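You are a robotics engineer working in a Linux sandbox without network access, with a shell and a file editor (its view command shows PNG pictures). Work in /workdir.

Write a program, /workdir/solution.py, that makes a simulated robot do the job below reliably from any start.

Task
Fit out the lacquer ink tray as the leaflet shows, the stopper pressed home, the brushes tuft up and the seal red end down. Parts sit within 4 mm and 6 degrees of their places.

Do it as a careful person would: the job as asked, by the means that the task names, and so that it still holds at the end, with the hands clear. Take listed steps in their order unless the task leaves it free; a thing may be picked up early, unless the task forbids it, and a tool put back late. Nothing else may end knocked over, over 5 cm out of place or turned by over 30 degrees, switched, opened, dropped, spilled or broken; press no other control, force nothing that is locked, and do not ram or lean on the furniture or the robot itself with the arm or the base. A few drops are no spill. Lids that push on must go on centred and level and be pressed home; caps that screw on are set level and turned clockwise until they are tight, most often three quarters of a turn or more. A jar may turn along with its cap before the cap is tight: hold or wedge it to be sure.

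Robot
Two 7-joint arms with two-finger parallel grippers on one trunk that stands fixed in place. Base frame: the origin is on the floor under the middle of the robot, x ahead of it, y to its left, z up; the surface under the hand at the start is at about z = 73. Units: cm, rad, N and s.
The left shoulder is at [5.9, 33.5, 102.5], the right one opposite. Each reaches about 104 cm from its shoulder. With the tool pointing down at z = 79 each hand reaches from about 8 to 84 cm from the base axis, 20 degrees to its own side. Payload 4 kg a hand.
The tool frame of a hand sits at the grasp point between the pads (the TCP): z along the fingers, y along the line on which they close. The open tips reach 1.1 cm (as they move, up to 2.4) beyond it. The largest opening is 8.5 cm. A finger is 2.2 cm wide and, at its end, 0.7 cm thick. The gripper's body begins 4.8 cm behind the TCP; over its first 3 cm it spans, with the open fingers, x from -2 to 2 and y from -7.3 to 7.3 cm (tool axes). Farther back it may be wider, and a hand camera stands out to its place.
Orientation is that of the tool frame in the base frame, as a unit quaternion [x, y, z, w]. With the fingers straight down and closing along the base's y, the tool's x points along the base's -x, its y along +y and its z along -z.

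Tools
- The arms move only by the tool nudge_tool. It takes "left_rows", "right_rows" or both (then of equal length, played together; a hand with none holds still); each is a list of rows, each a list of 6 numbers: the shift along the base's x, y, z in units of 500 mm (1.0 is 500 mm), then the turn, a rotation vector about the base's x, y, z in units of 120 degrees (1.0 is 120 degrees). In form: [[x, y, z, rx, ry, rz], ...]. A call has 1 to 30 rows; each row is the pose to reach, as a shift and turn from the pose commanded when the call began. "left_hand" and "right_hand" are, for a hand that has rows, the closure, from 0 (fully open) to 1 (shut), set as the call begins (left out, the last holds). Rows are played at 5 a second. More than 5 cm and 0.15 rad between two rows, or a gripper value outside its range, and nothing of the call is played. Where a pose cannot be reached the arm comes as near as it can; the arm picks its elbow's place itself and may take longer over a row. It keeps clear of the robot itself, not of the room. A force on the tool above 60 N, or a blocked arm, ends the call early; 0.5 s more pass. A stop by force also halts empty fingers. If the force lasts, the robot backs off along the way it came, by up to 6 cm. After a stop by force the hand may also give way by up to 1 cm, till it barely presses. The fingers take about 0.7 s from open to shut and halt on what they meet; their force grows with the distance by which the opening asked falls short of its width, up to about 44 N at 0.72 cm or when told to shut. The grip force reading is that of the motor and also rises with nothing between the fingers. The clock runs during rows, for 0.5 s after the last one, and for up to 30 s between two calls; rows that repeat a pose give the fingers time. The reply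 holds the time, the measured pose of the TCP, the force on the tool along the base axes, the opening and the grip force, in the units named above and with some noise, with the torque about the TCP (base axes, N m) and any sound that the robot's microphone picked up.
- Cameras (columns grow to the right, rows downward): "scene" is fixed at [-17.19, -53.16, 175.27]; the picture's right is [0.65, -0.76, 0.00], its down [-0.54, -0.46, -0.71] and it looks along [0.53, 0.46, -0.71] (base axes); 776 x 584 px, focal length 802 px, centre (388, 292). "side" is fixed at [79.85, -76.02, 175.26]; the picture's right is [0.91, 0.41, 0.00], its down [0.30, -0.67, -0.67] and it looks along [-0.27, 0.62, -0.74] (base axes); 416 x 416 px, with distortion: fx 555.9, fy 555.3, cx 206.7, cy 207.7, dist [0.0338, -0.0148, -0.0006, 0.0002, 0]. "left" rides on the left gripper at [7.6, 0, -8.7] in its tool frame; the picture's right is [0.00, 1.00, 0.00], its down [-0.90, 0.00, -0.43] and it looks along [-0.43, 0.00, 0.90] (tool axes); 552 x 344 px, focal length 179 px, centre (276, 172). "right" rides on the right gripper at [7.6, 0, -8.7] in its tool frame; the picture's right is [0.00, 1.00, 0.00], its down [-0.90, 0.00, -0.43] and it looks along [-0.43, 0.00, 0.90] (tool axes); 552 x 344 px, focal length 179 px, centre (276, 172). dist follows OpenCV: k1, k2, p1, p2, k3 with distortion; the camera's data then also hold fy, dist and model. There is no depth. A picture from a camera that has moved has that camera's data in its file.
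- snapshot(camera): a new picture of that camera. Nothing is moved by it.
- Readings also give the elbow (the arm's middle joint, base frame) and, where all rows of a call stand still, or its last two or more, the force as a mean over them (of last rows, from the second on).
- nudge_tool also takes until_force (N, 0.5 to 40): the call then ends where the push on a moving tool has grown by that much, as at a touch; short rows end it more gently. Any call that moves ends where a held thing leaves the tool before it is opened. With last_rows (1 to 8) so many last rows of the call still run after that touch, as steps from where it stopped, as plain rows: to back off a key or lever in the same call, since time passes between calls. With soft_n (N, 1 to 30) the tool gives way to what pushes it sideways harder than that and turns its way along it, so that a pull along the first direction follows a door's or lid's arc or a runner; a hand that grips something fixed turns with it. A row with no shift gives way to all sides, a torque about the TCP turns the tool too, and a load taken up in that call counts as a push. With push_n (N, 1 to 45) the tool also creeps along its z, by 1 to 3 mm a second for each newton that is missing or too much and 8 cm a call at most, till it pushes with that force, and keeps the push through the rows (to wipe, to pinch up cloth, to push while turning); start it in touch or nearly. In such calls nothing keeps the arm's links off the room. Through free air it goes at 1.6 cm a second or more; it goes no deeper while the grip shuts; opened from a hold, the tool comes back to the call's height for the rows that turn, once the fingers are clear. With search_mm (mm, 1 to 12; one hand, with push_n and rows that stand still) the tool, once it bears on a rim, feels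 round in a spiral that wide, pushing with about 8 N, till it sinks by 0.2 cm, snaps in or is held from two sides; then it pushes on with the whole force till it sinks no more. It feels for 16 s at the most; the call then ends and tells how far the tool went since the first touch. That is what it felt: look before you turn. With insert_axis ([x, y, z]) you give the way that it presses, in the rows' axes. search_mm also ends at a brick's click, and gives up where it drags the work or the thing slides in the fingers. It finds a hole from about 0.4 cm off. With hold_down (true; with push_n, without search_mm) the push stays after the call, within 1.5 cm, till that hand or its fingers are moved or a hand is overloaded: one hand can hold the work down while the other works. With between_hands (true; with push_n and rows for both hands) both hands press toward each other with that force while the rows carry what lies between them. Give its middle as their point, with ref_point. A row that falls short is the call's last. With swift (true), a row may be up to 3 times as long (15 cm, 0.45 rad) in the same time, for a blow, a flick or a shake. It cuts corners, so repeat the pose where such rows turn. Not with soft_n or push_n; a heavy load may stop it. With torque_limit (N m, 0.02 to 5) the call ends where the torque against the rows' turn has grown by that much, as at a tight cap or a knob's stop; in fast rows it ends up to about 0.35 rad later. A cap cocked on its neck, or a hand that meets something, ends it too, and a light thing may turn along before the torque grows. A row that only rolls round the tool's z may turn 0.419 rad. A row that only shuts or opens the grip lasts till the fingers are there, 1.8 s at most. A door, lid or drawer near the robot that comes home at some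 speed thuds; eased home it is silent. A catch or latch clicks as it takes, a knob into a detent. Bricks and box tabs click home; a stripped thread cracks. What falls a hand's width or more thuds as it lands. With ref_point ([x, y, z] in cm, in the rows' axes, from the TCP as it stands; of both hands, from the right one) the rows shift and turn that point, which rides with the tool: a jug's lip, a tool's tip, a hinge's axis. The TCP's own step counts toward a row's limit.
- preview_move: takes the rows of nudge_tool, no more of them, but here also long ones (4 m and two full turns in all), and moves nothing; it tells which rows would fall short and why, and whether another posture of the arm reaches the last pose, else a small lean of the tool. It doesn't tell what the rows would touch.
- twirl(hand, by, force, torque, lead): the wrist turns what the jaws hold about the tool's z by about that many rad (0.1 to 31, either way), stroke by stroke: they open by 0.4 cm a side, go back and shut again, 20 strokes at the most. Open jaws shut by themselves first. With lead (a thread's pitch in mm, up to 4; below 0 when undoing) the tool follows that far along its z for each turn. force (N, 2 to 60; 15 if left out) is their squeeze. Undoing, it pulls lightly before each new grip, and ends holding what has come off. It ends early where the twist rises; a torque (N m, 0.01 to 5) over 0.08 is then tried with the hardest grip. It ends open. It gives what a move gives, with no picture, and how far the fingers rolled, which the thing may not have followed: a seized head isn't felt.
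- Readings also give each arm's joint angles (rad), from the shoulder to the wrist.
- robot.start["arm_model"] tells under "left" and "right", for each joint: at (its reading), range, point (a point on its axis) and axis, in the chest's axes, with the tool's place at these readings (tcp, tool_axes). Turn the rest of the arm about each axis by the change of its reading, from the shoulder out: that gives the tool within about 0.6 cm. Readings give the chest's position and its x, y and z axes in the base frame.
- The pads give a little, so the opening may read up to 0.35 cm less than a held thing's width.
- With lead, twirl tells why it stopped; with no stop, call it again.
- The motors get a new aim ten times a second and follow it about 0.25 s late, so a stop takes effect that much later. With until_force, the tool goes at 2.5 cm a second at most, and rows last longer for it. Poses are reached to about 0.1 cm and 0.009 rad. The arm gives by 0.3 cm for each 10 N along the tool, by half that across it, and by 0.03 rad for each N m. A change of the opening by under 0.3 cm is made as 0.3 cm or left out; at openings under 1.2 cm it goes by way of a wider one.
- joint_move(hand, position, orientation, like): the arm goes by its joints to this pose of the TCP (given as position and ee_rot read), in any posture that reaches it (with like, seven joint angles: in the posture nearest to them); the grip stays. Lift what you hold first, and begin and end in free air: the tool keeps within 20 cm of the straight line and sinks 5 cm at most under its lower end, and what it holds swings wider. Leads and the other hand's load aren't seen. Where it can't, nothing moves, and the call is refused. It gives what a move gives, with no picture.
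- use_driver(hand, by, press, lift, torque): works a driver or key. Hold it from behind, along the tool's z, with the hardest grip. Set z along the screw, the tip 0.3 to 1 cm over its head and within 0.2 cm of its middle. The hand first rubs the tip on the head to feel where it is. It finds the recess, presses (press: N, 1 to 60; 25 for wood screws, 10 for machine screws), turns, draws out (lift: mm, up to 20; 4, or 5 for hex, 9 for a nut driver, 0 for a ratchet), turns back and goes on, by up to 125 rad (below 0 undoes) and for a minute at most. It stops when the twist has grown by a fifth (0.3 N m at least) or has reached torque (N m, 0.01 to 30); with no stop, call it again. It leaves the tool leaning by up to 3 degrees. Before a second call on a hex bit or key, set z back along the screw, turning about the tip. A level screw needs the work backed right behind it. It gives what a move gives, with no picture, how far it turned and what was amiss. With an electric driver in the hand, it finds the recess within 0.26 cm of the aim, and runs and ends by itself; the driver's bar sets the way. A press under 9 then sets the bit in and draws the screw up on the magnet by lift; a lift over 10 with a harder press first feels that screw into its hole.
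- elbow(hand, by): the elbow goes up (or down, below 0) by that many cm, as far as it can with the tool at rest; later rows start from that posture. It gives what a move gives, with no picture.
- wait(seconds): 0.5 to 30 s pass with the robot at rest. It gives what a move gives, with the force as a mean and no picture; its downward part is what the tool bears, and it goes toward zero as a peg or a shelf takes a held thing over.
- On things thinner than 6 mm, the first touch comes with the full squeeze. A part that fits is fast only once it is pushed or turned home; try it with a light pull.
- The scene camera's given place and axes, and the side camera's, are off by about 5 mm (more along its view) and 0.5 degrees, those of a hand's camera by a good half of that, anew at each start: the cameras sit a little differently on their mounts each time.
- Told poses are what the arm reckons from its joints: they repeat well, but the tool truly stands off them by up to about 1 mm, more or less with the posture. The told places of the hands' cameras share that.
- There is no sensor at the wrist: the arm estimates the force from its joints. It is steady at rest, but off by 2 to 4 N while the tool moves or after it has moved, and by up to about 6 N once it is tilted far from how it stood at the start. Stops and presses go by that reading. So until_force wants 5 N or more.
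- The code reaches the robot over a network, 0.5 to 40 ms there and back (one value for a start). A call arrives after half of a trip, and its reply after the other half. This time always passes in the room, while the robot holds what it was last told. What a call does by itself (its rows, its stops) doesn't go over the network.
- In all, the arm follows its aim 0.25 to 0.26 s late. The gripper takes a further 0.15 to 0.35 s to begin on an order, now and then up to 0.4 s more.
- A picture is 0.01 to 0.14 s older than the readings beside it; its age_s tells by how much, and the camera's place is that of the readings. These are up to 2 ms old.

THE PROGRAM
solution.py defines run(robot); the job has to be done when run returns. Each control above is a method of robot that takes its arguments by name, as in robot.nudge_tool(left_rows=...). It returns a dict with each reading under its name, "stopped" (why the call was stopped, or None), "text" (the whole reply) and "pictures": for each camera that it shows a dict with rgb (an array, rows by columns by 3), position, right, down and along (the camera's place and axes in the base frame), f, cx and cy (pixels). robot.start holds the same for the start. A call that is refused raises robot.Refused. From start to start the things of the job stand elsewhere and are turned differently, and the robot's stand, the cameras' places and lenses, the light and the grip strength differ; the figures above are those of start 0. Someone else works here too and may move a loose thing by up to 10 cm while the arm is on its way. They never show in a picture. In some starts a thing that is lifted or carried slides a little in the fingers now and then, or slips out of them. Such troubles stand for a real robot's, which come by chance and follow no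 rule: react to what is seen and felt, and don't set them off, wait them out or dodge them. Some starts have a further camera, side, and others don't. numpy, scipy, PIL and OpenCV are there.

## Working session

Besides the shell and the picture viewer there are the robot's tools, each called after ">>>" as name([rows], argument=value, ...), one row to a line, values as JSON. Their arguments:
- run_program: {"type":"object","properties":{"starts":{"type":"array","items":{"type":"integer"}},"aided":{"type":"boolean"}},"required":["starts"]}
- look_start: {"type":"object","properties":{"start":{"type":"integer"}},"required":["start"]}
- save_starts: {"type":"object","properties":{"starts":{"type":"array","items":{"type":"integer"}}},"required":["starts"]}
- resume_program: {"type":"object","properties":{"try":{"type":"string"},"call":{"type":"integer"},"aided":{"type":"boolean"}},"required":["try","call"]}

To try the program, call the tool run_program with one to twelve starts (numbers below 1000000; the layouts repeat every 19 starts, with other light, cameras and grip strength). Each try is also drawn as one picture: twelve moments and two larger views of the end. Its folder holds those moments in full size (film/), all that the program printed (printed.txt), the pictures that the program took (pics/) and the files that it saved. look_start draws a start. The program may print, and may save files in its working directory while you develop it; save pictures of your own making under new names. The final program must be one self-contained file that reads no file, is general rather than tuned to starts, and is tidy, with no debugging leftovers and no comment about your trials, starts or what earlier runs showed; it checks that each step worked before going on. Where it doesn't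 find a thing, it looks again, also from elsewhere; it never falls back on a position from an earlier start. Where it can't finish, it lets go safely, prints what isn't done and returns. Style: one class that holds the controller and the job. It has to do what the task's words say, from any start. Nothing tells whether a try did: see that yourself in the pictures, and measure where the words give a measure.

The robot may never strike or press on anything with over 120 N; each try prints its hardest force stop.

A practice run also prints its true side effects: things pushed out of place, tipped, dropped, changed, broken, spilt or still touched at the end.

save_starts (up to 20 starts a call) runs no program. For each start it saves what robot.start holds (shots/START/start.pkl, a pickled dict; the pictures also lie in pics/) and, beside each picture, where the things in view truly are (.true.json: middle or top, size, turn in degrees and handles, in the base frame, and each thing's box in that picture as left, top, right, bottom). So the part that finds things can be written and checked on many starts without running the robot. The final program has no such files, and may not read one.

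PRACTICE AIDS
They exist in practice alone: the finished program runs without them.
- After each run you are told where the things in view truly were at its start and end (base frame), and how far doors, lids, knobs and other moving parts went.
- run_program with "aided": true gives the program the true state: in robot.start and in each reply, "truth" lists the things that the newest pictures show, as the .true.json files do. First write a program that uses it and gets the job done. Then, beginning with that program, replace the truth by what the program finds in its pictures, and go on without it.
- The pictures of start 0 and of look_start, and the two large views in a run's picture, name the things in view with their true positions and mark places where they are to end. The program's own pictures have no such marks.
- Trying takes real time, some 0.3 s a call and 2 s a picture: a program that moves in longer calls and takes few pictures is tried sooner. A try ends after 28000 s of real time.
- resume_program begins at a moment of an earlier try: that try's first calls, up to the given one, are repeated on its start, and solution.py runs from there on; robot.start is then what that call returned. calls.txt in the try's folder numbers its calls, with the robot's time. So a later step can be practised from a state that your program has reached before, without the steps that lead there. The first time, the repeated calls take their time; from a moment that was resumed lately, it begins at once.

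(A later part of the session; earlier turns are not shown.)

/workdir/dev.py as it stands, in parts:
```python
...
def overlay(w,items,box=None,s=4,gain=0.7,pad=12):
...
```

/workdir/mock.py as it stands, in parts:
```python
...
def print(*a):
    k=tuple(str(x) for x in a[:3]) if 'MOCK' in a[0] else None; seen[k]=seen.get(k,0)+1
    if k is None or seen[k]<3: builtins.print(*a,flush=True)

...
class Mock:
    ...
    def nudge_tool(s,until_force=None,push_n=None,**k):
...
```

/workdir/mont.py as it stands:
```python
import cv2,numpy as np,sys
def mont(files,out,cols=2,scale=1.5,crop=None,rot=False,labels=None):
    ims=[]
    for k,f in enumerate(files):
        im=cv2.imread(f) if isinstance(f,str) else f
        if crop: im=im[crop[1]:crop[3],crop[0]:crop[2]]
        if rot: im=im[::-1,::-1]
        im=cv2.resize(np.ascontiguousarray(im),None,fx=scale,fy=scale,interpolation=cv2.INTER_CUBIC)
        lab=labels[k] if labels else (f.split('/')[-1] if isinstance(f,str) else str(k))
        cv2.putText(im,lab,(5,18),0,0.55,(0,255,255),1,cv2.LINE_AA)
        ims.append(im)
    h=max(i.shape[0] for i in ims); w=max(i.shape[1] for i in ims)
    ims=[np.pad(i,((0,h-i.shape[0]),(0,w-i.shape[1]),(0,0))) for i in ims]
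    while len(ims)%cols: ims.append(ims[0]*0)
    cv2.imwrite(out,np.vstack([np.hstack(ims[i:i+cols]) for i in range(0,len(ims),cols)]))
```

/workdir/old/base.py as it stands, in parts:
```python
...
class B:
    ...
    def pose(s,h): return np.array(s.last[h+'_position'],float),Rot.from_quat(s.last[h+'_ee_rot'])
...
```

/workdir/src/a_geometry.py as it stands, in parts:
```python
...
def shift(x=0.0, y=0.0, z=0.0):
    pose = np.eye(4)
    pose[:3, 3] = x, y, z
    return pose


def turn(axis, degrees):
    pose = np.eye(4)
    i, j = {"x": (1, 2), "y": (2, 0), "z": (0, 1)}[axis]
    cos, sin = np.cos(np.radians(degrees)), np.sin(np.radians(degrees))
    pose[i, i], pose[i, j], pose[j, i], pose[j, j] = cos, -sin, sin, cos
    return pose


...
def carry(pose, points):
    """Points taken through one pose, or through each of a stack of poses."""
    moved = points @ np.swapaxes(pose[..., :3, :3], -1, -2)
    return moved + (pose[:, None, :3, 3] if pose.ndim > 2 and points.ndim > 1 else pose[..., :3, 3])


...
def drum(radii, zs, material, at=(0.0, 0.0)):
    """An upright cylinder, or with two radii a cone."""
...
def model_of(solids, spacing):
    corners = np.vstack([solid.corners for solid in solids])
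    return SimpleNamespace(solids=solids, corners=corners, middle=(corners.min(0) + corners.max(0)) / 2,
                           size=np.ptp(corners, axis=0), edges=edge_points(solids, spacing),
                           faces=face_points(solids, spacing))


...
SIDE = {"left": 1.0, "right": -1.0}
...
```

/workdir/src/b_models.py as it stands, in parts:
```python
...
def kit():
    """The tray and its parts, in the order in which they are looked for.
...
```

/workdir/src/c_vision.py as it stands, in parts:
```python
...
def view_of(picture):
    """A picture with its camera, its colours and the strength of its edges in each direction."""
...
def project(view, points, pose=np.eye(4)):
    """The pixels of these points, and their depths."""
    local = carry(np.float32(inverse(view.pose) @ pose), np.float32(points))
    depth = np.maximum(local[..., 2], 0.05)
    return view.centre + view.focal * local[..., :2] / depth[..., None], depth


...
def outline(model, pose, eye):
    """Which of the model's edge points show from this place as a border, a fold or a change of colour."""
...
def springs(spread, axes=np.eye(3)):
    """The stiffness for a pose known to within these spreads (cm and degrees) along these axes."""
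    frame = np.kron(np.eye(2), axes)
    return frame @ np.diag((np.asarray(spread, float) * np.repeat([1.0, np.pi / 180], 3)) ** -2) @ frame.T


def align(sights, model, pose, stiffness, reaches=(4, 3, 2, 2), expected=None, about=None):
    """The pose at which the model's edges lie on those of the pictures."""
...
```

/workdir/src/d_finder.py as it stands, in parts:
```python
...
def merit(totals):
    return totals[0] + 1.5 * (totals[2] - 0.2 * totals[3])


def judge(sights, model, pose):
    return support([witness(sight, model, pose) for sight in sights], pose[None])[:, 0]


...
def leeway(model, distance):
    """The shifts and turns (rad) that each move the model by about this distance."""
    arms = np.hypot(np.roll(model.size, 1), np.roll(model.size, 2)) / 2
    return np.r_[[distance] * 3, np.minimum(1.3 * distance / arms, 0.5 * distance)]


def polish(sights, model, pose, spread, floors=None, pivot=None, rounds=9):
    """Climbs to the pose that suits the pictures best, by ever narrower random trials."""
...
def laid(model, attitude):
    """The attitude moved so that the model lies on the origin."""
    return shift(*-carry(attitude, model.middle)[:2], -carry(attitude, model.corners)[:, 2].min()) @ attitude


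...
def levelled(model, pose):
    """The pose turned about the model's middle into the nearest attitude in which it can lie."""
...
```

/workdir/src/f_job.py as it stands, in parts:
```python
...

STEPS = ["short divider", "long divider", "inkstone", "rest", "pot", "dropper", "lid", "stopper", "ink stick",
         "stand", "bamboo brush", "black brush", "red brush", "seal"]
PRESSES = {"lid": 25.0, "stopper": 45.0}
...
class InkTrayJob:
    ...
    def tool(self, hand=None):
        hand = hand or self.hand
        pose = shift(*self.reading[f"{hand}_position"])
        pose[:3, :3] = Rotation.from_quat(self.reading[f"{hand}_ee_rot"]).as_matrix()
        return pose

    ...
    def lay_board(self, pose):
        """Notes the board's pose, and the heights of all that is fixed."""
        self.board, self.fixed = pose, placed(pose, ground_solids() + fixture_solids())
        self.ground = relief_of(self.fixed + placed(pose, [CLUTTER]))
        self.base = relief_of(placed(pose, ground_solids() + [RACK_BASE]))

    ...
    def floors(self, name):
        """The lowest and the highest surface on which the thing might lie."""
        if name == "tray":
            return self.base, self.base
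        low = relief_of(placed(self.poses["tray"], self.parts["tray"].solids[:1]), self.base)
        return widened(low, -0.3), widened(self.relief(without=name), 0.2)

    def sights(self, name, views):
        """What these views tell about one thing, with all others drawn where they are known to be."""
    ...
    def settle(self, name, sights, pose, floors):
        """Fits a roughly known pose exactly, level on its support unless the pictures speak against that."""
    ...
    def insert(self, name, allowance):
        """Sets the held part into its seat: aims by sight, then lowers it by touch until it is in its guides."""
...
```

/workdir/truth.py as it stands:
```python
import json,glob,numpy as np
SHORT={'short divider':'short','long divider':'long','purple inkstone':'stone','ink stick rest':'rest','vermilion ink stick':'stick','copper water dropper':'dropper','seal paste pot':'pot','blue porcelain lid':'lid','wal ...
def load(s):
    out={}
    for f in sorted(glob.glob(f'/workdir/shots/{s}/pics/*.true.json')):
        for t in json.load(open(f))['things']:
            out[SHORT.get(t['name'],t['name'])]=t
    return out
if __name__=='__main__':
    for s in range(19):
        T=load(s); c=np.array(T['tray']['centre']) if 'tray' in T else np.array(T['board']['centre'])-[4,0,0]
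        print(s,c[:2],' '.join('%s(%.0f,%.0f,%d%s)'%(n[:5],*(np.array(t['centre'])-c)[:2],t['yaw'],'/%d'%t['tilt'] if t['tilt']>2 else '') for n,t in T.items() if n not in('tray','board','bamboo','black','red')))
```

```bash
cd /workdir && cat > replay.py <<'E'
from dev import *
class Run:
    def __init__(s,name):
        s.name=name; s.dir='/workdir/runs/'+name; s.S=pickle.load(open(s.dir+'/states.pkl','rb'))
        s.files=[f for f in sorted(glob.glob(s.dir+'/pics/*.png'),key=lambda f:int(os.path.basename(f).split('_')[0])) if not os.path.basename(f).startswith('000')]
        assert len(s.files)==len(s.S),(len(s.files),len(s.S)); s.cache={}
        s.survey=[st['number'] for k,st in enumerate(s.S[:-1]) if k<24 and (st['tag']=='overlook' and not st['name'] or st['tag']=='correct_camera' and s.S[k+1]['tag']!='correct_camera')]
    def rgb(s,k): return cv2.imread(s.files[k])[...,::-1]
    def view(s,k,cameras=None):
        st=s.S[k]
        if k not in s.cache:
            rgb=s.rgb(k); v=view_of(dict(st['lens'],rgb=rgb)); v.rgb=rgb; v.hand,v.gap,v.tool,v.number=st['hand'],st['gap'],st['tool'],k; s.cache[k]=v
            if len(s.cache)>40: del s.cache[next(x for x in s.cache if x not in s.survey)]
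        v=s.cache[k]; v.pose=v.tool@(cameras or s.S[-1]['cameras'])[v.hand]; return v
    def job(s,k,cls=None):
        """The job as it stood just after look k."""
        st=s.S[k]; j=(cls or InkTrayJob).__new__(cls or InkTrayJob); j.parts=KIT; j.cameras=dict(st['cameras']); j.board_colours=dict(st['colours'])
        j.poses,j.since,j.done,j.missing=dict(st['poses']),dict(st['since']),list(st['done']),set(); j.count=k+1
        j.hand,j.held,j.hold,j.grasp,j.width=st['hand'],st['held'],st['hold'],st['grasp'],st['width']
        j.reading={}
        for h in SIDE:
            last=[x for x in s.S[:k+1] if x['hand']==h][-1]
            j.reading.update({h+'_position':last['tool'][:3,3],h+'_ee_rot':Rotation.from_matrix(last['tool'][:3,:3]).as_quat(),h+'_finger_gap':last['gap'],h+'_joint angles':last['joints']})
        j.lay_board(st['board']); j.survey_views=[s.view(x) for x in s.survey if x<=k]
        j.views=[s.view(x) for x in [x for x in range(k+1) if not s.S[x]['held']][-10:]]
        for a,b in st.get('more',{}).items(): setattr(j,a,b)
        return j
    def index(s,name=None,tag=None): return [k for k,st in enumerate(s.S) if name in (None,st['name']) and tag in (None,st['tag'])]
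KIT=kit()
def err(pose,n,t):
    if t is None: return ''
    part=KIT[n]; per=360/len(part.symmetries)
    dy=(np.degrees(np.arctan2(pose[1,0],pose[0,0]))-t['yaw']+per/2)%per-per/2 if per>20 else 0
    return '%s y%.1f t%.1f/%d'%(carry(pose,part.middle)-t['centre'],dy,np.degrees(np.arccos(np.clip(pose[2,2],-1,1))),t['tilt'])
def sheet(ims,out='/workdir/v/a.png',cols=4,labels=None): mont(ims,out,cols=cols,scale=1,labels=labels)
def runs(pat): return [Run(os.path.basename(d)) for d in sorted(glob.glob('/workdir/runs/'+pat))]
E
cat > lg.sh <<'E'
#!/bin/bash
# lg.sh run from to [grep -v pattern]
awk -v a=$2 -v b=$3 '$1>=a && $1<=b' /workdir/runs/$1/log.txt | grep -v -E "${4:-travel|look }" | sed -E 's/ +/ /g; s/\[ /[/g; s/the force on the tool changed by as much as a/FORCE/; s/ \[\]$//; s/\{.until_force.: ([0-9]+).0\}/u\1/; s/ T \[[^]]*\]//' | cut -c1-${W:-150}
E
chmod +x lg.sh; ./lg.sh 011_start19 165 215
```

```text
 166 trim 0.03 -4 1 -30 1 0 2 | -6 1 -4 1 2 2 | 15 2 -1 1 0 -6 | -2 -1 1 1 2 4 | -2 -1 2 1 2 4 |
 168 nudge l u6 [47.83 6.09 78.12] F [-1.4, 0.4, -1.9] gap 5.57 32.0 the force on the tool changed by as much as w
 168 sunk to [0.09 0.03 -0.07]
 171 seat [0.73 0.73] [-0. 0.01 -0. ] [-0.12 -0.04 -0.07] err [-0.02 -0.13 -0.02] yaw -0.2 tilt 0.0/0
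 171 seated inkstone True [0.87 0.86] misfit 0.29 err [-0.09 -0.11 -0.02] yaw -0.1 tilt 0.4/0
 171 === attempt rest
 174 track rest True [0.57 0.66 0.61 0.57] err [0.04 -0.13 -0.02] yaw 0.4 tilt 0.1/0
 179 track rest True [0.75 0.66 0.74 0.75] err [0.04 -0.12 -0.02] yaw 0.4 tilt 0.1/0
 179 take rest left cost 4.5 lean 0 gap 7.18 grasp [-0. -3.3 3.61] [0. 0. -1.] err [0.04 -0.12 -0.02] yaw 0.4 tilt 0.1/0
 182 trim 0.12 -1 6 0 2 4 -2 |
 184 nudge l u8 [53.53 23.43 77.5 ] F [-0.3, 1.9, 0.3] gap 7.2 0.0
 184 trim 0.1 -2 -3 0 -4 -5 0 |
 187 held 5.57 31.6 [-1.3, 1.0, -1.5]
 187 !! FAIL rest it cannot be set down as it is held
 190 load [0.72 0.72] [-0.05 0.01 -0. ] [0.06 -0.37 -0.02] err [0.04 -0.02 0.03] yaw -0.1 tilt 0.3/0
 191 trim 0.15 -4 -7 -123 -5 -1 1 | 3 0 6 2 4 1 |
 193 nudge l u6 [47.16 27.02 77.5 ] F [-0.8, 1.3, 0.9] gap 5.57 31.9 the force on the tool changed by as much as w
 196 === attempt rest
 200 track rest True [0.62 0.65 0.65 0.62] err [0.05 -0.08 -0.04] yaw -0.5 tilt 0.1/0
 204 track rest True [0.75 0.69 0.75 0.75] err [0.07 -0.07 -0.03] yaw -0.4 tilt 0.1/0
 204 take rest left cost 4.5 lean 0 gap 7.18 grasp [-0. -3.3 3.61] [0. 0. -1.] err [0.07 -0.07 -0.03] yaw -0.4 tilt 0.1/0
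 204 trim 0.12 1 0 2 0 1 0 |
 207 nudge l u8 [47.11 27.04 77.53] F [-1.1, 1.2, -0.3] gap 7.2 0.1
 207 trim 0.1 2 -3 -3 -1 1 -2 |
 210 held 5.57 31.8 [-0.4, 1.1, -1.8]
 213 load [0.75 0.75] [-0.04 0.01 -0.02] [-0.07 -0.84 0.25] err [0.05 -0.08 0.01] yaw -0.5 tilt 0.9/0
 213 seat [0.67 0.67] [0.04 -0.05 -0.01] [-0.03 -0.02 0.1 ] err [0.02 -0.18 -0.02] yaw -0.1 tilt 0.0/0
```

```bash
cd /workdir && ./lg.sh 011_start19 330 540 "travel|trim"
```

```text
 335 nudge r u7 [56.66 12.47 81.36] F [0.3, 1.6, 1.8] gap 0.0 25.8 the force on the tool changed by as much as w
 337 nudge r {'push_n': 25.0} [56.85 12.57 81.35] F [-4.4, -3.2, 24.8] gap 0.0 22.0
 340 nudge r u7 [56.71 12.48 81.37] F [0.1, 0.3, 2.3] gap 0.0 25.9 the force on the tool changed by as much as w
 341 pressed lid -0.12
 343 look 55 peek r
 343 seat [0.73 0.74] [0.15 0.06 0.01] [0. 0.01 0.74] err [0.08 0.01 0.07] yaw 0.0 tilt 0.0/0
 343 seated lid True [0.88 0.87] misfit 0.15 err [0.04 0.04 0.09] yaw 0.0 tilt 0.9/0
 343 === attempt stopper
 352 look 56 peek l
 352 track stopper False [0.33] err [0.28 0.43 0.07] yaw 0.0 tilt 86.0/94
 352 !! search stopper
 354 look 57 peek l
 361 look 58 peek l
 361 find stopper 2 q 0.44 err [0.34 0.42 0.45] yaw 0.0 tilt 26.0/94
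 368 look 59 overlook l
 370 look 60 overlook l
 372 look 61 overlook l
 374 look 62 overlook l
 379 look 63 overlook r
 381 look 64 overlook r
 383 look 65 overlook r
 385 look 66 overlook r
 385 find stopper 10 q 0.38 err [0.35 0.46 0.56] yaw 0.0 tilt 25.5/94
 393 look 67 peek l
 393 track stopper False [0.51 0.32 0.28 0.51] err [0.35 0.46 0.56] yaw 0.0 tilt 25.5/94
 393 !! search stopper
 397 look 68 peek l
 404 look 69 peek l
 404 find stopper 2 q 0.41 err [0.01 -0.16 0.05] yaw 0.0 tilt 94.0/94
 411 look 70 overlook l
 413 look 71 overlook l
 416 look 72 overlook l
 418 look 73 overlook l
 423 look 74 overlook r
 425 look 75 overlook r
 427 look 76 overlook r
 429 look 77 overlook r
 429 find stopper 10 q 0.43 err [0.38 0.41 0.37] yaw 0.0 tilt 37.9/94
 437 look 78 peek l
 437 track stopper True [0.49 0.37 0.4 0.49] err [0.27 0.6 -0.04] yaw 0.0 tilt 65.2/94
 437 resolve stopper True err [-0.12 -0.06 0.29] yaw 0.0 tilt 108.7/94
 445 look 79 approach l
 445 track stopper True [0.48 0.47 0.48 0.48] err [-0.03 -0.16 0.06] yaw 0.0 tilt 94.0/94
 445 take stopper left cost 2.6 lean 4 gap 2.9000000000000004 grasp [-2.01 0. 2.28] [1. 0. 0.] err [-0.03 -0.16 0.06] yaw 0.0 tilt 94.0/94
 449 nudge l u8 [69.76 39.14 76.49] F [-1.5, 1.7, 0.4] gap 2.93 0.1
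 452 held 1.32 31.6 [-0.8, 1.5, -0.1]
 456 look 80 set_down l
 456 load [0.54 0.48] [0. -0.01 0.01] [0. -0.21 -0.03] err [-0.06 -0.18 0.05] yaw 0.0 tilt 86.2/86
 460 nudge l u6 [50.19 30.16 76.65] F [0.0, 0.1, 1.3] gap 1.32 32.0 the force on the tool changed by as much as w
 463 === attempt stopper
 464 look 81 peek l
 464 track stopper True [0.58 0.58 0.58 0.58] err [0. -0.23 0.05] yaw 0.0 tilt 94.0/94
 464 resolve stopper True err [0. -0.23 0.05] yaw 0.0 tilt 94.0/94
 468 look 82 approach l
 468 track stopper True [0.51 0.54 0.48 0.51] err [0.02 -0.21 0.02] yaw 0.0 tilt 94.0/94
 468 take stopper left cost 4.3 lean 4 gap 3.95 grasp [1.43 -1.49 1.18] [-0.5 0.87 -0. ] err [0.02 -0.21 0.02] yaw 0.0 tilt 94.0/94
 484 nudge l u8 [50. 29.24 76.66] F [-0.1, 1.9, 0.1] gap 3.91 0.0
 486 held 2.4 31.9 [-0.5, 2.0, -0.4]
 488 look 83 set_down l
 488 load [0.58 0.49] [0.04 0.07 0.03] [0.03 0.1 0.03] err [0.09 -0.03 0.04] yaw 0.0 tilt 86.1/87
 491 nudge l u6 [49.8 28.87 76.71] F [-0.6, 1.5, -0.1] gap 2.4 31.8 the force on the tool changed by as much as w
 494 === attempt stopper
 501 look 84 peek l
 501 track stopper True [0.51 0.55 0.55 0.51] err [0.04 -0.16 -0.01] yaw 0.0 tilt 101.3/94
 501 resolve stopper True err [0.04 -0.16 -0.01] yaw 0.0 tilt 101.3/94
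 514 look 85 approach l
 514 track stopper True [0.48 0.52 0.46 0.48] err [0.05 -0.18 0.01] yaw 0.0 tilt 101.5/94
 514 take stopper left cost 4.8 lean 32 gap 3.95 skew grasp [1.49 -1.43 1.18] [-0.87 0.5 -0. ] err [0.05 -0.18 0.01] yaw 0.0 tilt 101.5/94
 516 nudge l u8 [50.2 29.28 76.51] F [-1.3, 0.8, 0.8] gap 4.01 0.0
 519 held 2.47 32.1 [-1.6, -0.2, 0.0]
 531 look 86 set_down l
 531 load [0.43 0.33] [-0.01 0.03 -0.01] [-0.01 -0.17 0.01] err [0.11 -0.1 -0.04] yaw 0.0 tilt 86.0/76
 534 nudge l u6 [49.02 29.71 76.64] F [-0.5, 1.2, 0.3] gap 2.45 32.2 the force on the tool changed by as much as w
 537 === attempt stopper
 537 !! GAVE UP stopper
 537 === attempt ink stick
 539 look 87 peek l
 539 track ink stick True [0.69 0.69 0.69 0.69] err [0.02 -0.06 0.03] yaw 0.0 tilt 0.0/0
 539 resolve ink stick True err [0.02 -0.06 0.03] yaw -180.0 tilt 0.0/0
 539 !! twin wrong ink stick True
```

```bash
cd /workdir && cat > /tmp/c.py <<'E'
import sys; sys.path.insert(0,'/workdir')
from replay import *
def crop(v,c,r,size=200):
    p,d=project(v,np.array([c])); p=p[0]; h=max(r*179/d[0],10)
    M=np.array([[size/2/h,0,size/2-p[0]*size/2/h],[0,size/2/h,size/2-p[1]*size/2/h]])
    im=cv2.warpAffine(np.ascontiguousarray(v.rgb[...,::-1]),M,(size,size),flags=cv2.INTER_CUBIC)
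    return (255*(im/255.)**.75).astype(np.uint8),M
ims=[];L=[]
for R in runs('011*'):
    ks=[k for k in R.index('stopper') if R.S[k]['tag'] in('peek','approach')]
    ks=[k for k in ks if np.linalg.norm(R.view(k).pose[:3,3]-R.S[k]['truth']['stopper']['centre'])<17][:5]
    for k in ks:
        v=R.view(k); c=np.array(R.S[k]['truth']['stopper']['centre']); im,M=crop(v,c,2.2); ims.append(im); L.append('%s:%d d%.0f'%(R.name[-2:],k,np.linalg.norm(v.pose[:3,3]-c)))
sheet(ims,cols=6,labels=L)
E
python /tmp/c.py
```

```text
(no output)
```

View /workdir/v/a.png

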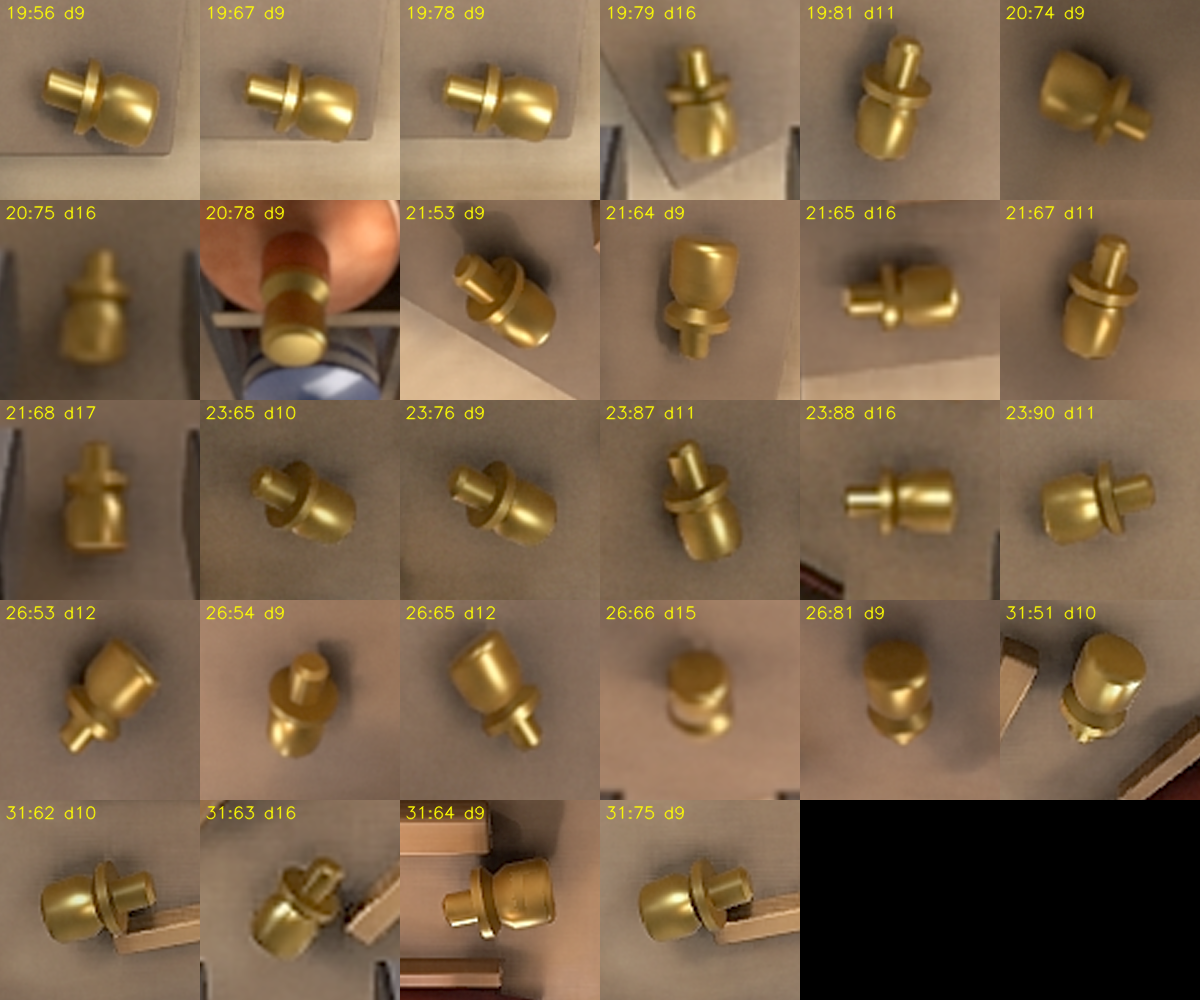

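```bash
cd /workdir && cat >> replay.py <<'E'
def crop(v,c,r,size=200,items=(),gain=.75):
    p,d=project(v,np.array([c],float)); p=p[0]; h=max(r*179/d[0],10); f=size/2/h
    M=np.array([[f,0,size/2-p[0]*f],[0,f,size/2-p[1]*f]])
    im=cv2.warpAffine(np.ascontiguousarray(v.rgb[...,::-1]),M,(size,size),flags=cv2.INTER_CUBIC); im=(255*(im/255.)**gain).astype(np.uint8)
    for (model,pose),col in zip(items,[(0,255,0),(255,0,255),(255,255,0),(0,0,255)]*9):
        q=project(v,carry(pose,model.edges.points[outline(model,pose,v.pose[:3,3])]))[0]@M[:,:2].T+M[:,2]
        for x in q[(abs(q)<5000).all(1)]: cv2.circle(im,(int(round(x[0])),int(round(x[1]))),1,col,-1)
    return im
E
cat > /tmp/c.py <<'E'
import sys; sys.path.insert(0,'/workdir')
from replay import *
def stopper(prof):
    m=model_of([drum((a[1],b[1]),(a[0],b[0]),'brass') for a,b in zip(prof,prof[1:]) if b[0]>a[0]],0.14)
    return SimpleNamespace(**{**vars(KIT['stopper']),**vars(m)})
P=stopper([(0,.27),(.1,.35),(.9,.35),(.9,.75),(1.1,.75),(1.1,.36),(1.55,.65),(2.27,.65),(2.35,.56)])
ims=[]
for r,k in ((19,78),(21,64),(31,64),(23,90),(20,74),(26,65)):
    R=Run('011_start%d'%r); j=R.job(k); j.parts=dict(KIT,stopper=P); v=R.view(k); c=np.array(R.S[k]['truth']['stopper']['centre'])
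    S=j.sights('stopper',[v]); fl=j.floors('stopper')
    T=[polish(S,P,shift(c[0],c[1],c[2]-.7)@turn('z',y)@laid(P,P.attitudes[1]),leeway(P,.3)*[1,1,1,1,.1,1],fl) for y in range(0,360,30)]
    p=max(T,key=lambda p:merit(judge(S,P,p))); p,q=j.settle('stopper',S,p,fl); print(r,k,'%.2f'%q,err(p,'stopper',R.S[k]['truth']['stopper']))
    ims.append(crop(v,c,1.7,400,[(P,p)]))
sheet(ims,cols=3)
E
python /tmp/c.py
```

```text
19 78 0.51 [ 0.09 -0.08  0.07] y0.0 t90.2/94
21 64 0.45 [ 0.15 -0.05  0.05] y0.0 t94.0/94
31 64 0.58 [0.13 0.03 0.12] y0.0 t99.1/94
23 90 0.52 [-0.05  0.03  0.22] y0.0 t98.6/94
20 74 0.48 [0.02 0.01 0.19] y0.0 t98.8/94
26 65 0.47 [-0.    0.13  0.05] y0.0 t94.0/94
```

View /workdir/v/a.png

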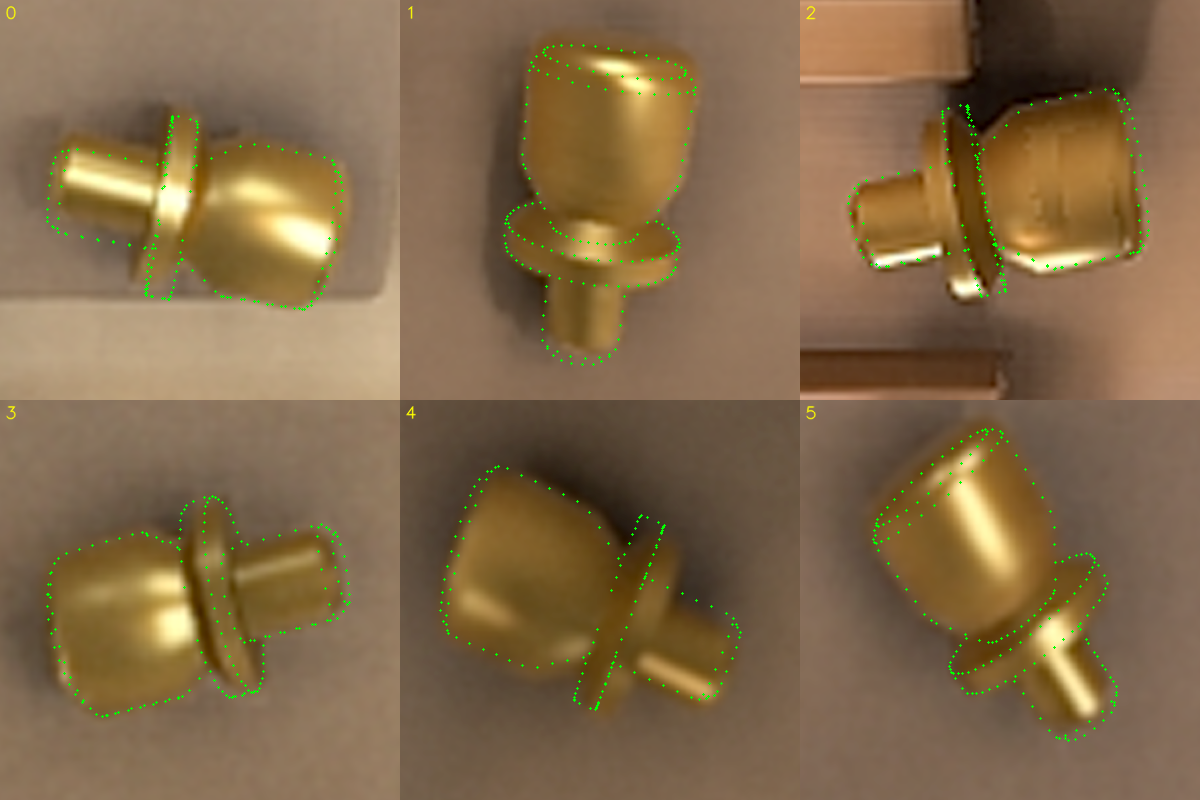

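```bash
cd /workdir && cat > /tmp/c.py <<'E'
import sys; sys.path.insert(0,'/workdir')
from replay import *
def stopper(a,b,rn,c,L,rk,rf,rs):
    prof=[(0,rs-.08),(.1,rs),(a,rs),(a,rf),(b,rf),(b,rn),(c,rk),(L-.08,rk),(L,rk-.08)]
    m=model_of([drum((p[1],q[1]),(p[0],q[0]),'brass') for p,q in zip(prof,prof[1:]) if q[0]>p[0]],0.1)
    return SimpleNamespace(**{**vars(KIT['stopper']),**vars(m)})
x=np.array([.82,1.04,.36,1.55,2.4,.65,.75,.35]); P=stopper(*x); D=[]
for r,k in ((19,78),(19,56),(19,81),(21,64),(21,53),(21,67),(31,64),(31,62),(23,90),(23,76),(20,74),(26,65)):
    R=Run('011_start%d'%r); j=R.job(k); j.parts=dict(KIT,stopper=P); v=R.view(k); c=np.array(R.S[k]['truth']['stopper']['centre'])
    S=j.sights('stopper',[v]); fl=j.floors('stopper')
    T=[polish(S,P,shift(c[0],c[1],c[2]-.7)@turn('z',y)@laid(P,P.attitudes[1]),leeway(P,.3)*[1,1,1,1,.01,1],fl) for y in range(0,360,30)]
    D.append([S,levelled(P,max(T,key=lambda p:merit(judge(S,P,p)))),v,c])
print({k:x for k,x in R.S[k]['truth']['stopper'].items() if k in('size','foot_top_z','handles')}, R.S[-1]['truth']['stopper'])
def score(x,keep=False):
    P=stopper(*x); tot=0
    for d in D:
        p=align(d[0],P,d[1],springs([.2,.2,.1,1,1,4]),(2,2)); t=judge(d[0],P,p); tot+=t[2]/t[3]+.5*t[0]/t[1]
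        if keep: d[1]=p
    return tot/len(D)
best=score(x,True)
for step in (.05,.05,.025,.025):
    for i in range(8):
        for sg in (1,-1):
            y=x.copy(); y[i]+=sg*step; s=score(y)
            if s>best: x,best=y,s; break
    best=score(x,True); print(x.round(3),round(best,3))
P=stopper(*x); sheet([crop(d[2],d[3],1.7,300,[(P,d[1])]) for d in D[:8]],cols=4)
E
python /tmp/c.py
```

```text
{'size': [1.5, 1.5, 2.4], 'foot_top_z': [73.7, 75.6]} {'name': 'brass stopper', 'centre': [67.2, -9.3, 78.5], 'size': [1.5, 1.5, 2.4], 'yaw': 67.0, 'tilt': 0, 'foot_top_z': [77.3, 79.7]}
[0.82 1.04 0.41 1.6  2.35 0.6  0.7  0.3 ] 1.404
[0.82 1.04 0.41 1.6  2.35 0.6  0.7  0.25] 1.41
[0.82 1.04 0.41 1.6  2.35 0.6  0.68 0.25] 1.411
[0.82 1.04 0.41 1.6  2.35 0.6  0.68 0.25] 1.407
```

```bash
cd /workdir && ./lg.sh 011_start20 585 668 "travel|trim"; cat > /tmp/c.py <<'E'
import sys; sys.path.insert(0,'/workdir')
from replay import *
ims=[];L=[]
for r,n in ((20,'black brush'),(19,'bamboo brush'),(19,'red brush'),(31,'seal'),(21,'stopper'),(19,'short divider')):
    R=Run('011_start%d'%r); ks=R.index(n,'insert') or R.index(n,'set_down'); k=ks[0]; st=R.S[k]; v=R.view(k)
    im=overlay(v,[(KIT[n],v.tool@st['grasp'])],box=(126,104,426,344),s=1.5); ims.append(im); L.append('%d:%d'%(r,k))
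sheet(ims,cols=3,labels=L)
E
python /tmp/c.py
```

```text
 589 look 96 approach r
 589 track bamboo brush True [0.65 0.63 0.64 0.65] err [-0.01 -0.1 -0.04] yaw 0.0 tilt 4.4/5
 589 take bamboo brush right cost 1.5 lean 34 gap 2.8 grasp [-0.7 0. 10.5] [0.5 0. -0.87] err [-0.01 -0.1 -0.04] yaw 0.0 tilt 4.4/5
 598 nudge r u8 [59.35 -13.82 84.78] F [-0.9, -0.5, 0.1] gap 2.81 0.0
 601 held 1.17 51.8 [-0.5, -0.5, -0.2]
 604 look 97 insert r
 604 load [0.5 0.48] [-0. -0. 0.] [-0.02 -0.47 0.01] err [-0.03 -0.08 0. ] yaw 0.0 tilt 0.4/1
 604 seat [0.84 0.84] [0.08 -0.04 -0.04] [-0.1 -0.21 -0.08] err [-0.04 0.06 0.15] yaw -0.0 tilt 0.0/0
 606 look 98 insert r
 606 load [0.57 0.54] [-0. 0.01 0. ] [0.05 -0.25 -0.03] err [0.06 -0.12 -0.04] yaw 0.0 tilt 0.2/1
 606 seat [0.85 0.85] [0.01 -0.04 -0.04] [-0.1 -0.18 0.07] err [-0.03 0. 0.15] yaw 0.1 tilt 0.0/0
 610 nudge r u6 [52. -3.73 88.61] F [-0.7, -2.6, 1.4] gap 1.17 51.5 the force on the tool changed by as much as w
 610 sunk to [0.01 0.1 2.63]
 611 look 99 insert r
 611 load [0.57 0.56] [-0. 0.01 0. ] [0.1 -0.25 -0.06] err [-0.03 -0.06 -0.05] yaw 0.0 tilt 0.3/1
 611 seat [0.85 0.85] [-0.01 -0. -0.05] [-0.12 -0.24 0.01] err [-0.04 -0. 0.15] yaw 0.1 tilt 0.0/0
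 616 nudge r u6 [51.87 -3.77 85.9 ] F [-2.7, -2.7, 4.2] gap 1.17 50.9
 616 sunk to [-0.03 0. -0.07]
 616 !! probes bamboo brush 2
 619 look 100 attempt r
 619 seat [0.85 0.85] [-0.01 0. -0.05] [-0.12 -0.2 0.02] err [-0.05 -0. 0.15] yaw 0.1 tilt 0.0/0
 619 seated bamboo brush True [0.61 0.65] misfit 0.33 err [0.08 -0.17 0.04] yaw 0.0 tilt 0.3/0
 619 === attempt black brush
 626 look 101 peek r
 626 track black brush True [0.67 0.68 0.69 0.67] err [0.1 -0.09 0.02] yaw 0.0 tilt 0.1/0
 634 look 102 approach r
 634 track black brush True [0.71 0.63 0.6 0.71] err [0.06 -0.01 0.02] yaw 0.0 tilt 0.0/0
 634 take black brush right cost 1.2 lean 30 gap 2.6 grasp [-0.7 0. 8.97] [0.5 0. -0.87] err [0.06 -0.01 0.02] yaw 0.0 tilt 0.0/0
 642 nudge r u8 [59.86 -20.32 83.33] F [0.9, -1.5, -0.2] gap 2.6 0.1
 645 held 0.96 52.1 [-0.9, -1.6, -2.0]
 650 look 103 insert r
 650 load [0.73 0.5 ] [0.74 0.02 1.79] [-0.4 -42.25 -0.22] err [-0.41 0.31 -2.3 ] yaw 0.0 tilt 42.4/0
 650 !! slid black brush [0.74 0.02 1.79] -42.3
 650 seat [0.81 0.81] [-0.06 0.02 -0.06] [-0.09 0.02 -0.21] err [-0.1 0.02 0.15] yaw -0.1 tilt 0.0/0
 654 look 104 insert r
 654 load [0.68 0.64] [0. 0.01 -0. ] [-0.13 0.25 -0.01] err [-1.3 1.31 -1.21] yaw 0.0 tilt 0.4/41
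 654 seat [0.83 0.83] [-0.05 -0. 0.03] [-0.03 0.1 0.52] err [-0.15 -0. 0.15] yaw 0.4 tilt 0.0/0
 657 nudge r u6 [49.15 -5.51 87.15] F [0.5, -2.8, -1.1] gap 0.96 51.9
 657 sunk to [0.04 0.01 0.9 ]
 660 look 105 attempt r
 660 seat [0.79 0.8 ] [-0.01 0.05 0.03] [-0.03 0.11 0.03] err [-0.17 0.05 0.15] yaw 0.4 tilt 0.0/0
 660 seated black brush False [0.23 0.4 ] misfit 5.80 err [-2.23 2.53 6.36] yaw 0.0 tilt 6.1/90
 660 !! unseated black brush
 660 === attempt black brush
 666 look 106 peek r
 666 track black brush False [0.33] err [-2.23 2.53 6.36] yaw 0.0 tilt 6.1/90
 666 !! search black brush
 668 look 107 peek r
```

View /workdir/v/a.png

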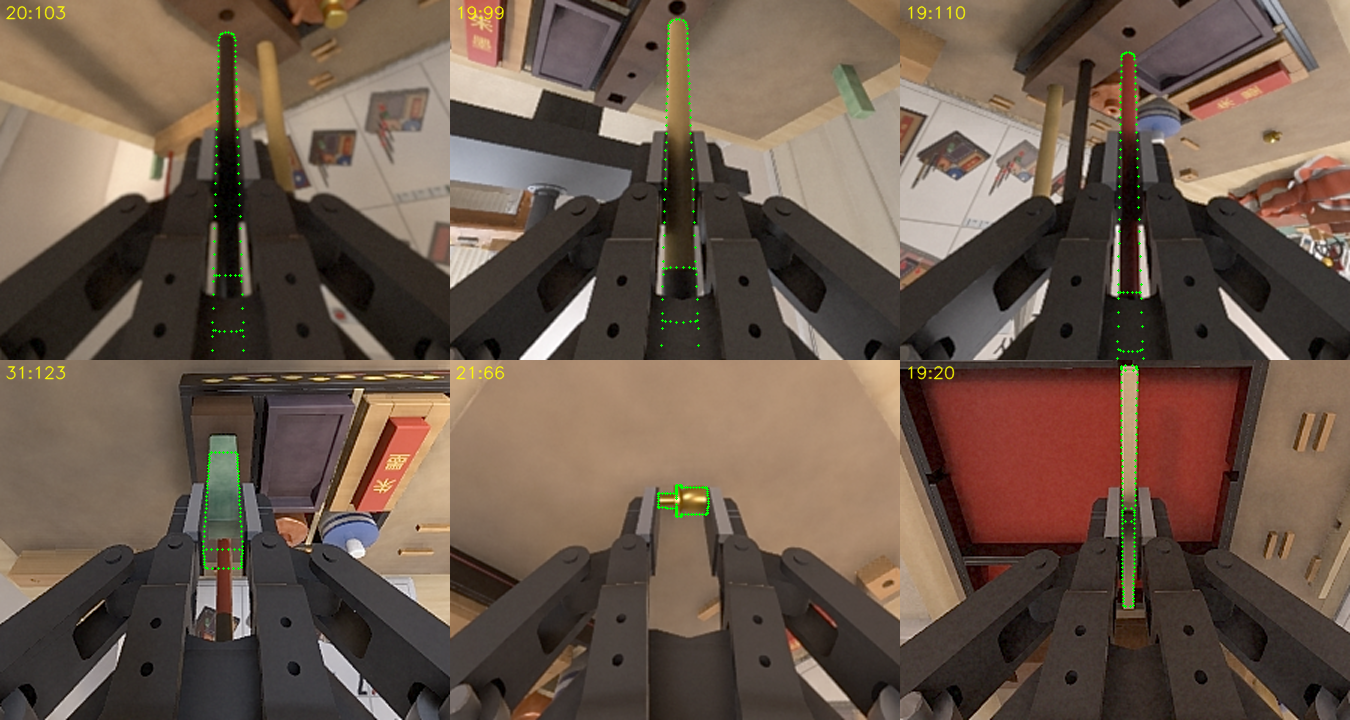

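```bash
cd /workdir && cat > /tmp/c.py <<'E'
import sys; sys.path.insert(0,'/workdir')
from replay import *
for R in runs('011*'):
    prev=None; out=[]
    for k,st in enumerate(R.S):
        if st['held'] and not R.S[k-1]['held']:
            n=st['held']; t=st['truth'][n]; p=st['tool']@st['grasp']; e=np.array(t['centre'])-carry(p,KIT[n].middle)
            e0=np.array(R.S[k-1]['truth'][n]['centre'])-carry(R.S[k-1]['poses'][n],KIT[n].middle)
            tilt=np.degrees(np.arccos(np.clip(p[2,2],-1,1)))
            if np.linalg.norm(e)>.27 or abs(tilt-t['tilt'])>2: print(R.name[-2:],k,n,'world',e,'tool',e@st['tool'][:3,:3],'tilt %.0f true %d'%(tilt,t['tilt']),'z',st['tool'][:3,2],'before',e0)
E
python /tmp/c.py
```

```text
19 86 stopper world [-0.08  0.11  0.05] tool [ 0.13  0.02 -0.05] tilt 86 true 76 z [ 0.05  0.05 -1.  ] before [-0.04  0.16  0.01]
19 99 bamboo brush world [0.17 0.2  0.09] tool [ 0.18 -0.09 -0.2 ] tilt 1 true 1 z [-0.43 -0.25 -0.87] before [-0.06  0.16 -0.03]
20 83 ink stick world [ 0.22 -0.    0.1 ] tool [ 0.22  0.   -0.1 ] tilt 1 true 3 z [ 0.01 -0.01 -1.  ] before [ 0.03  0.14 -0.  ]
21 66 stopper world [-0.04  0.1  -0.01] tool [0.1  0.04 0.02] tilt 86 true 90 z [ 0.05  0.05 -1.  ] before [-0.08  0.04 -0.07]
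21 72 stopper world [-0.09  0.01  0.04] tool [ 0.07 -0.05 -0.04] tilt 86 true 76 z [ 0.05  0.05 -1.  ] before [0.17 0.08 0.13]
23 35 inkstone world [ 0.02  0.03 -0.44] tool [ 0.02 -0.03  0.44] tilt 0 true 0 z [ 0. -0. -1.] before [-0.03  0.04 -0.03]
23 89 stopper world [-0.02  0.16 -0.09] tool [ 0.09 -0.13  0.08] tilt 86 true 80 z [ 0.06 -0.05 -1.  ] before [ 0.11  0.08 -0.04]
26 67 stopper world [ 0.04 -0.06  0.02] tool [ 0.05 -0.03  0.03] tilt 0 true 8 z [ 0.05 -0.71 -0.71] before [ 0.04 -0.08 -0.07]
26 94 stopper world [-0.07  0.08 -0.12] tool [-0.07 -0.09  0.11] tilt 86 true 74 z [ 0.01 -0.07 -1.  ] before [ 0.04 -0.05 -0.12]
26 97 stopper world [ 0.01 -0.13 -0.01] tool [-0.08  0.    0.1 ] tilt 0 true 8 z [ 0.06 -0.7  -0.71] before [-0.08  0.01 -0.06]
26 103 ink stick world [ 0.   -0.01  0.08] tool [-0.   -0.01 -0.08] tilt 0 true 4 z [ 0.  0. -1.] before [-0.02  0.    0.09]
31 123 seal world [-0.11 -0.02 -1.53] tool [ 0.5  -0.02  1.45] tilt 0 true 3 z [ 0.26 -0.   -0.97] before [-0.03 -0.01  0.06]
```

```bash
cd /workdir && grep -h "trim 0.03" runs/011_start{19,31}/log.txt | sed -E 's/ +/ /g; s/trim 0.03//' | head -44 | cut -c1-120; grep -h "sunk to" runs/011_*/log.txt | sed -E 's/.*\[//; s/\]//' | awk '{n++; x+=$1*$1; y+=$2*$2} END {print n, sqrt(x/n), sqrt(y/n)}'
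```

```text
 94  1 -4 -27 -6 4 -6 | -4 2 -8 0 -2 3 | -4 1 9 0 -2 3 | 10 2 -6 -2 -1 -6 | -8 -3 1 5 4 3 |
 125  1 -2 -31 2 5 -2 | 2 -4 5 0 -9 -2 | -9 3 -8 0 5 -2 | 0 -3 4 -1 5 6 | 2 3 0 0 -9 -2 |
 166  -4 1 -30 1 0 2 | -6 1 -4 1 2 2 | 15 2 -1 1 0 -6 | -2 -1 1 1 2 4 | -2 -1 2 1 2 4 |
 219  -4 3 -28 -3 -1 -6 | -4 2 -2 -3 -3 2 | 5 -5 -1 3 5 2 | -3 4 4 -3 -5 -6 | -1 1 -5 3 1 2 |
 251  3 1 -28 2 -8 -3 | -6 4 -10 2 7 -3 | 2 0 6 -1 1 1 |
 284  1 0 -31 4 4 -3 | 1 1 1 -5 -2 7 | 1 -1 -1 2 5 -3 |
 325  -4 6 -41 -15 -5 2 | 4 -1 1 4 2 1 | 2 0 -1 -2 -6 -7 | 4 2 1 0 8 1 | -4 -12 0 -1 -4 0 |
 561  -2 -4 -24 -2 8 -1 | 10 3 -3 -2 8 -1 | -7 3 1 -2 -4 -1 | 0 -6 -3 4 2 9 | -1 9 1 -4 -4 -1 |
 586  -7 5 -25 -1 -3 0 | 2 -3 0 -1 -3 0 |
 625  0 -2 -29 3 7 -3 | -2 -5 -6 4 -3 -3 | 8 8 8 4 -3 -3 | -4 -6 -10 -4 4 7 | -2 8 5 -3 3 -4 |
 667  -4 -1 -32 3 -4 1 | 2 7 4 4 3 2 | -6 -8 7 3 0 2 | 5 0 -5 -4 -4 -8 | 3 3 -2 3 2 2 |
 700  1 -1 -30 4 -1 -4 | -5 7 1 2 -4 2 | 2 -1 4 2 -5 2 |
 705  0 -7 -7 0 -1 3 | -3 -6 2 0 -1 3 | 4 6 -1 1 1 -6 | -5 -2 3 1 2 3 | 7 6 0 1 2 3 |
 709  3 -9 -12 1 2 3 | -1 0 0 1 1 -7 | -3 0 -2 -7 -5 0 | -1 -1 -1 1 2 3 |
 715  15 15 -10 0 2 3 | -4 2 -1 1 2 2 | -3 3 -3 0 2 3 | 5 -4 -7 1 1 -6 | 3 -3 14 -1 -1 3 |
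 753  -7 0 -25 6 4 3 | 3 3 -6 -8 6 4 | 1 5 -4 3 -6 -1 | -1 -8 5 3 8 -3 | 0 6 0 -3 2 -2 |
 158  -4 2 -35 2 -2 0 | -4 5 10 0 -2 6 | -4 -2 -2 0 -2 0 | 6 5 0 0 -2 0 | -1 -6 -5 -2 6 0 |
 197  9 -3 -30 -1 -7 -3 | 0 3 -5 5 1 5 | -2 7 5 -3 -3 -5 | 2 -7 -4 -3 -3 5 | -1 2 8 5 1 -5 |
 237  0 0 -21 -5 -2 5 | -3 8 -9 -1 0 -3 | 1 -1 7 -1 -2 -3 |
 271  -6 6 -22 0 -10 -6 | 5 2 -3 3 4 1 | -3 -2 0 -4 0 0 |
 299  5 7 -24 -3 -8 -1 | -5 2 -6 3 2 -1 | -2 -7 -6 3 2 -1 | 1 3 1 -5 0 8 | 5 -2 5 7 4 -4 |
 327  -7 1 -38 0 -14 -5 | -9 6 -3 3 4 6 | 12 3 3 -1 -3 -3 | -7 -6 -2 0 -2 -3 | 3 -4 1 0 -2 5 |
 574  -2 0 -30 0 -4 -1 | 3 1 -8 -6 2 -1 | -5 -3 1 8 -2 -1 | 8 0 5 -6 4 -1 | -1 6 2 6 -2 -1 |
 598  -6 1 -19 -6 2 3 | 1 3 -7 4 6 3 | -2 -13 -1 0 -6 -7 | 1 9 0 8 -2 1 | -2 -2 7 -6 2 1 |
 628  -4 2 -24 1 -6 -1 | 2 3 0 -3 2 -1 |
 676  3 4 -34 1 -9 -1 | -6 1 -2 -2 0 0 | -1 0 -1 5 3 0 |
 718  1 -4 -31 -5 -2 3 | 3 -6 0 5 1 3 | -9 12 3 -5 -2 3 | 1 -12 1 5 1 -6 | -5 6 -3 -3 -3 3 |
 724  1 8 -1 -3 2 4 | 6 -7 -5 5 -1 -5 | -7 7 1 3 0 3 | -2 -2 -2 -5 -4 -5 | -1 -7 -5 0 9 4 |
 729  -12 4 -8 3 1 5 | 8 3 -2 3 0 -6 | -2 -4 2 -4 4 2 | -5 -2 2 -1 -5 2 | 6 4 5 -4 3 -6 |
 734  17 -9 -12 -1 3 4 | 1 0 -2 2 -2 -4 | 2 2 0 2 -2 -4 | -8 -3 1 -2 5 5 | 2 4 2 2 -2 -4 |
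 780  -9 -2 -56 -8 -13 2 | -17 -5 -52 4 1 -1 | -31 2 -45 -8 13 2 | -18 -5 -24 0 11 4 | 8 -6 0 -4 3 -2 |
104 0.081116 0.0679225
```

```bash
cd /workdir && cat src/a_geometry.py > solution.py && cat >> solution.py <<'E'
import pickle
def run(robot):
    U=np.repeat([50.0,np.radians(120)],3); log=[]; cmd=np.zeros(6)
    def go(tag,step,n=1,**k):
        r=robot.nudge_tool(right_rows=[(np.array(step)*(i+1)/n/U).tolist() for i in range(n)],**k)
        log.append((tag,np.array(step,float),r['right_position'],r['right_ee_rot'],r['right_joint angles'],r['t']))
    log.append(('start',np.zeros(6),robot.start['right_position'],robot.start['right_ee_rot'],robot.start['right_joint angles'],0))
    go('setup',[0,10,-5,0,0,0.5],6); go('still',[0]*6); go('still',[0]*6)
    for axis,d,n in ((0,.02,14),(1,.02,14),(2,.025,10),(5,.002,11),(4,.002,11)):
        for sg,m in ((1,n),(-1,n*2//3)):
            for _ in range(m):
                s=np.zeros(6); s[axis]=sg*d; go('a%d'%axis,s)
    for _ in range(8): go('down',[0,0,-.5,0,0,0])
    for _ in range(2):
        go('up',[0,0,3,0,0,0],3); go('downuf',[0,0,-3,0,0,0],6,until_force=6.0)
    pickle.dump(log,open('fine.pkl','wb'))
E
```

```text
(no output)
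```

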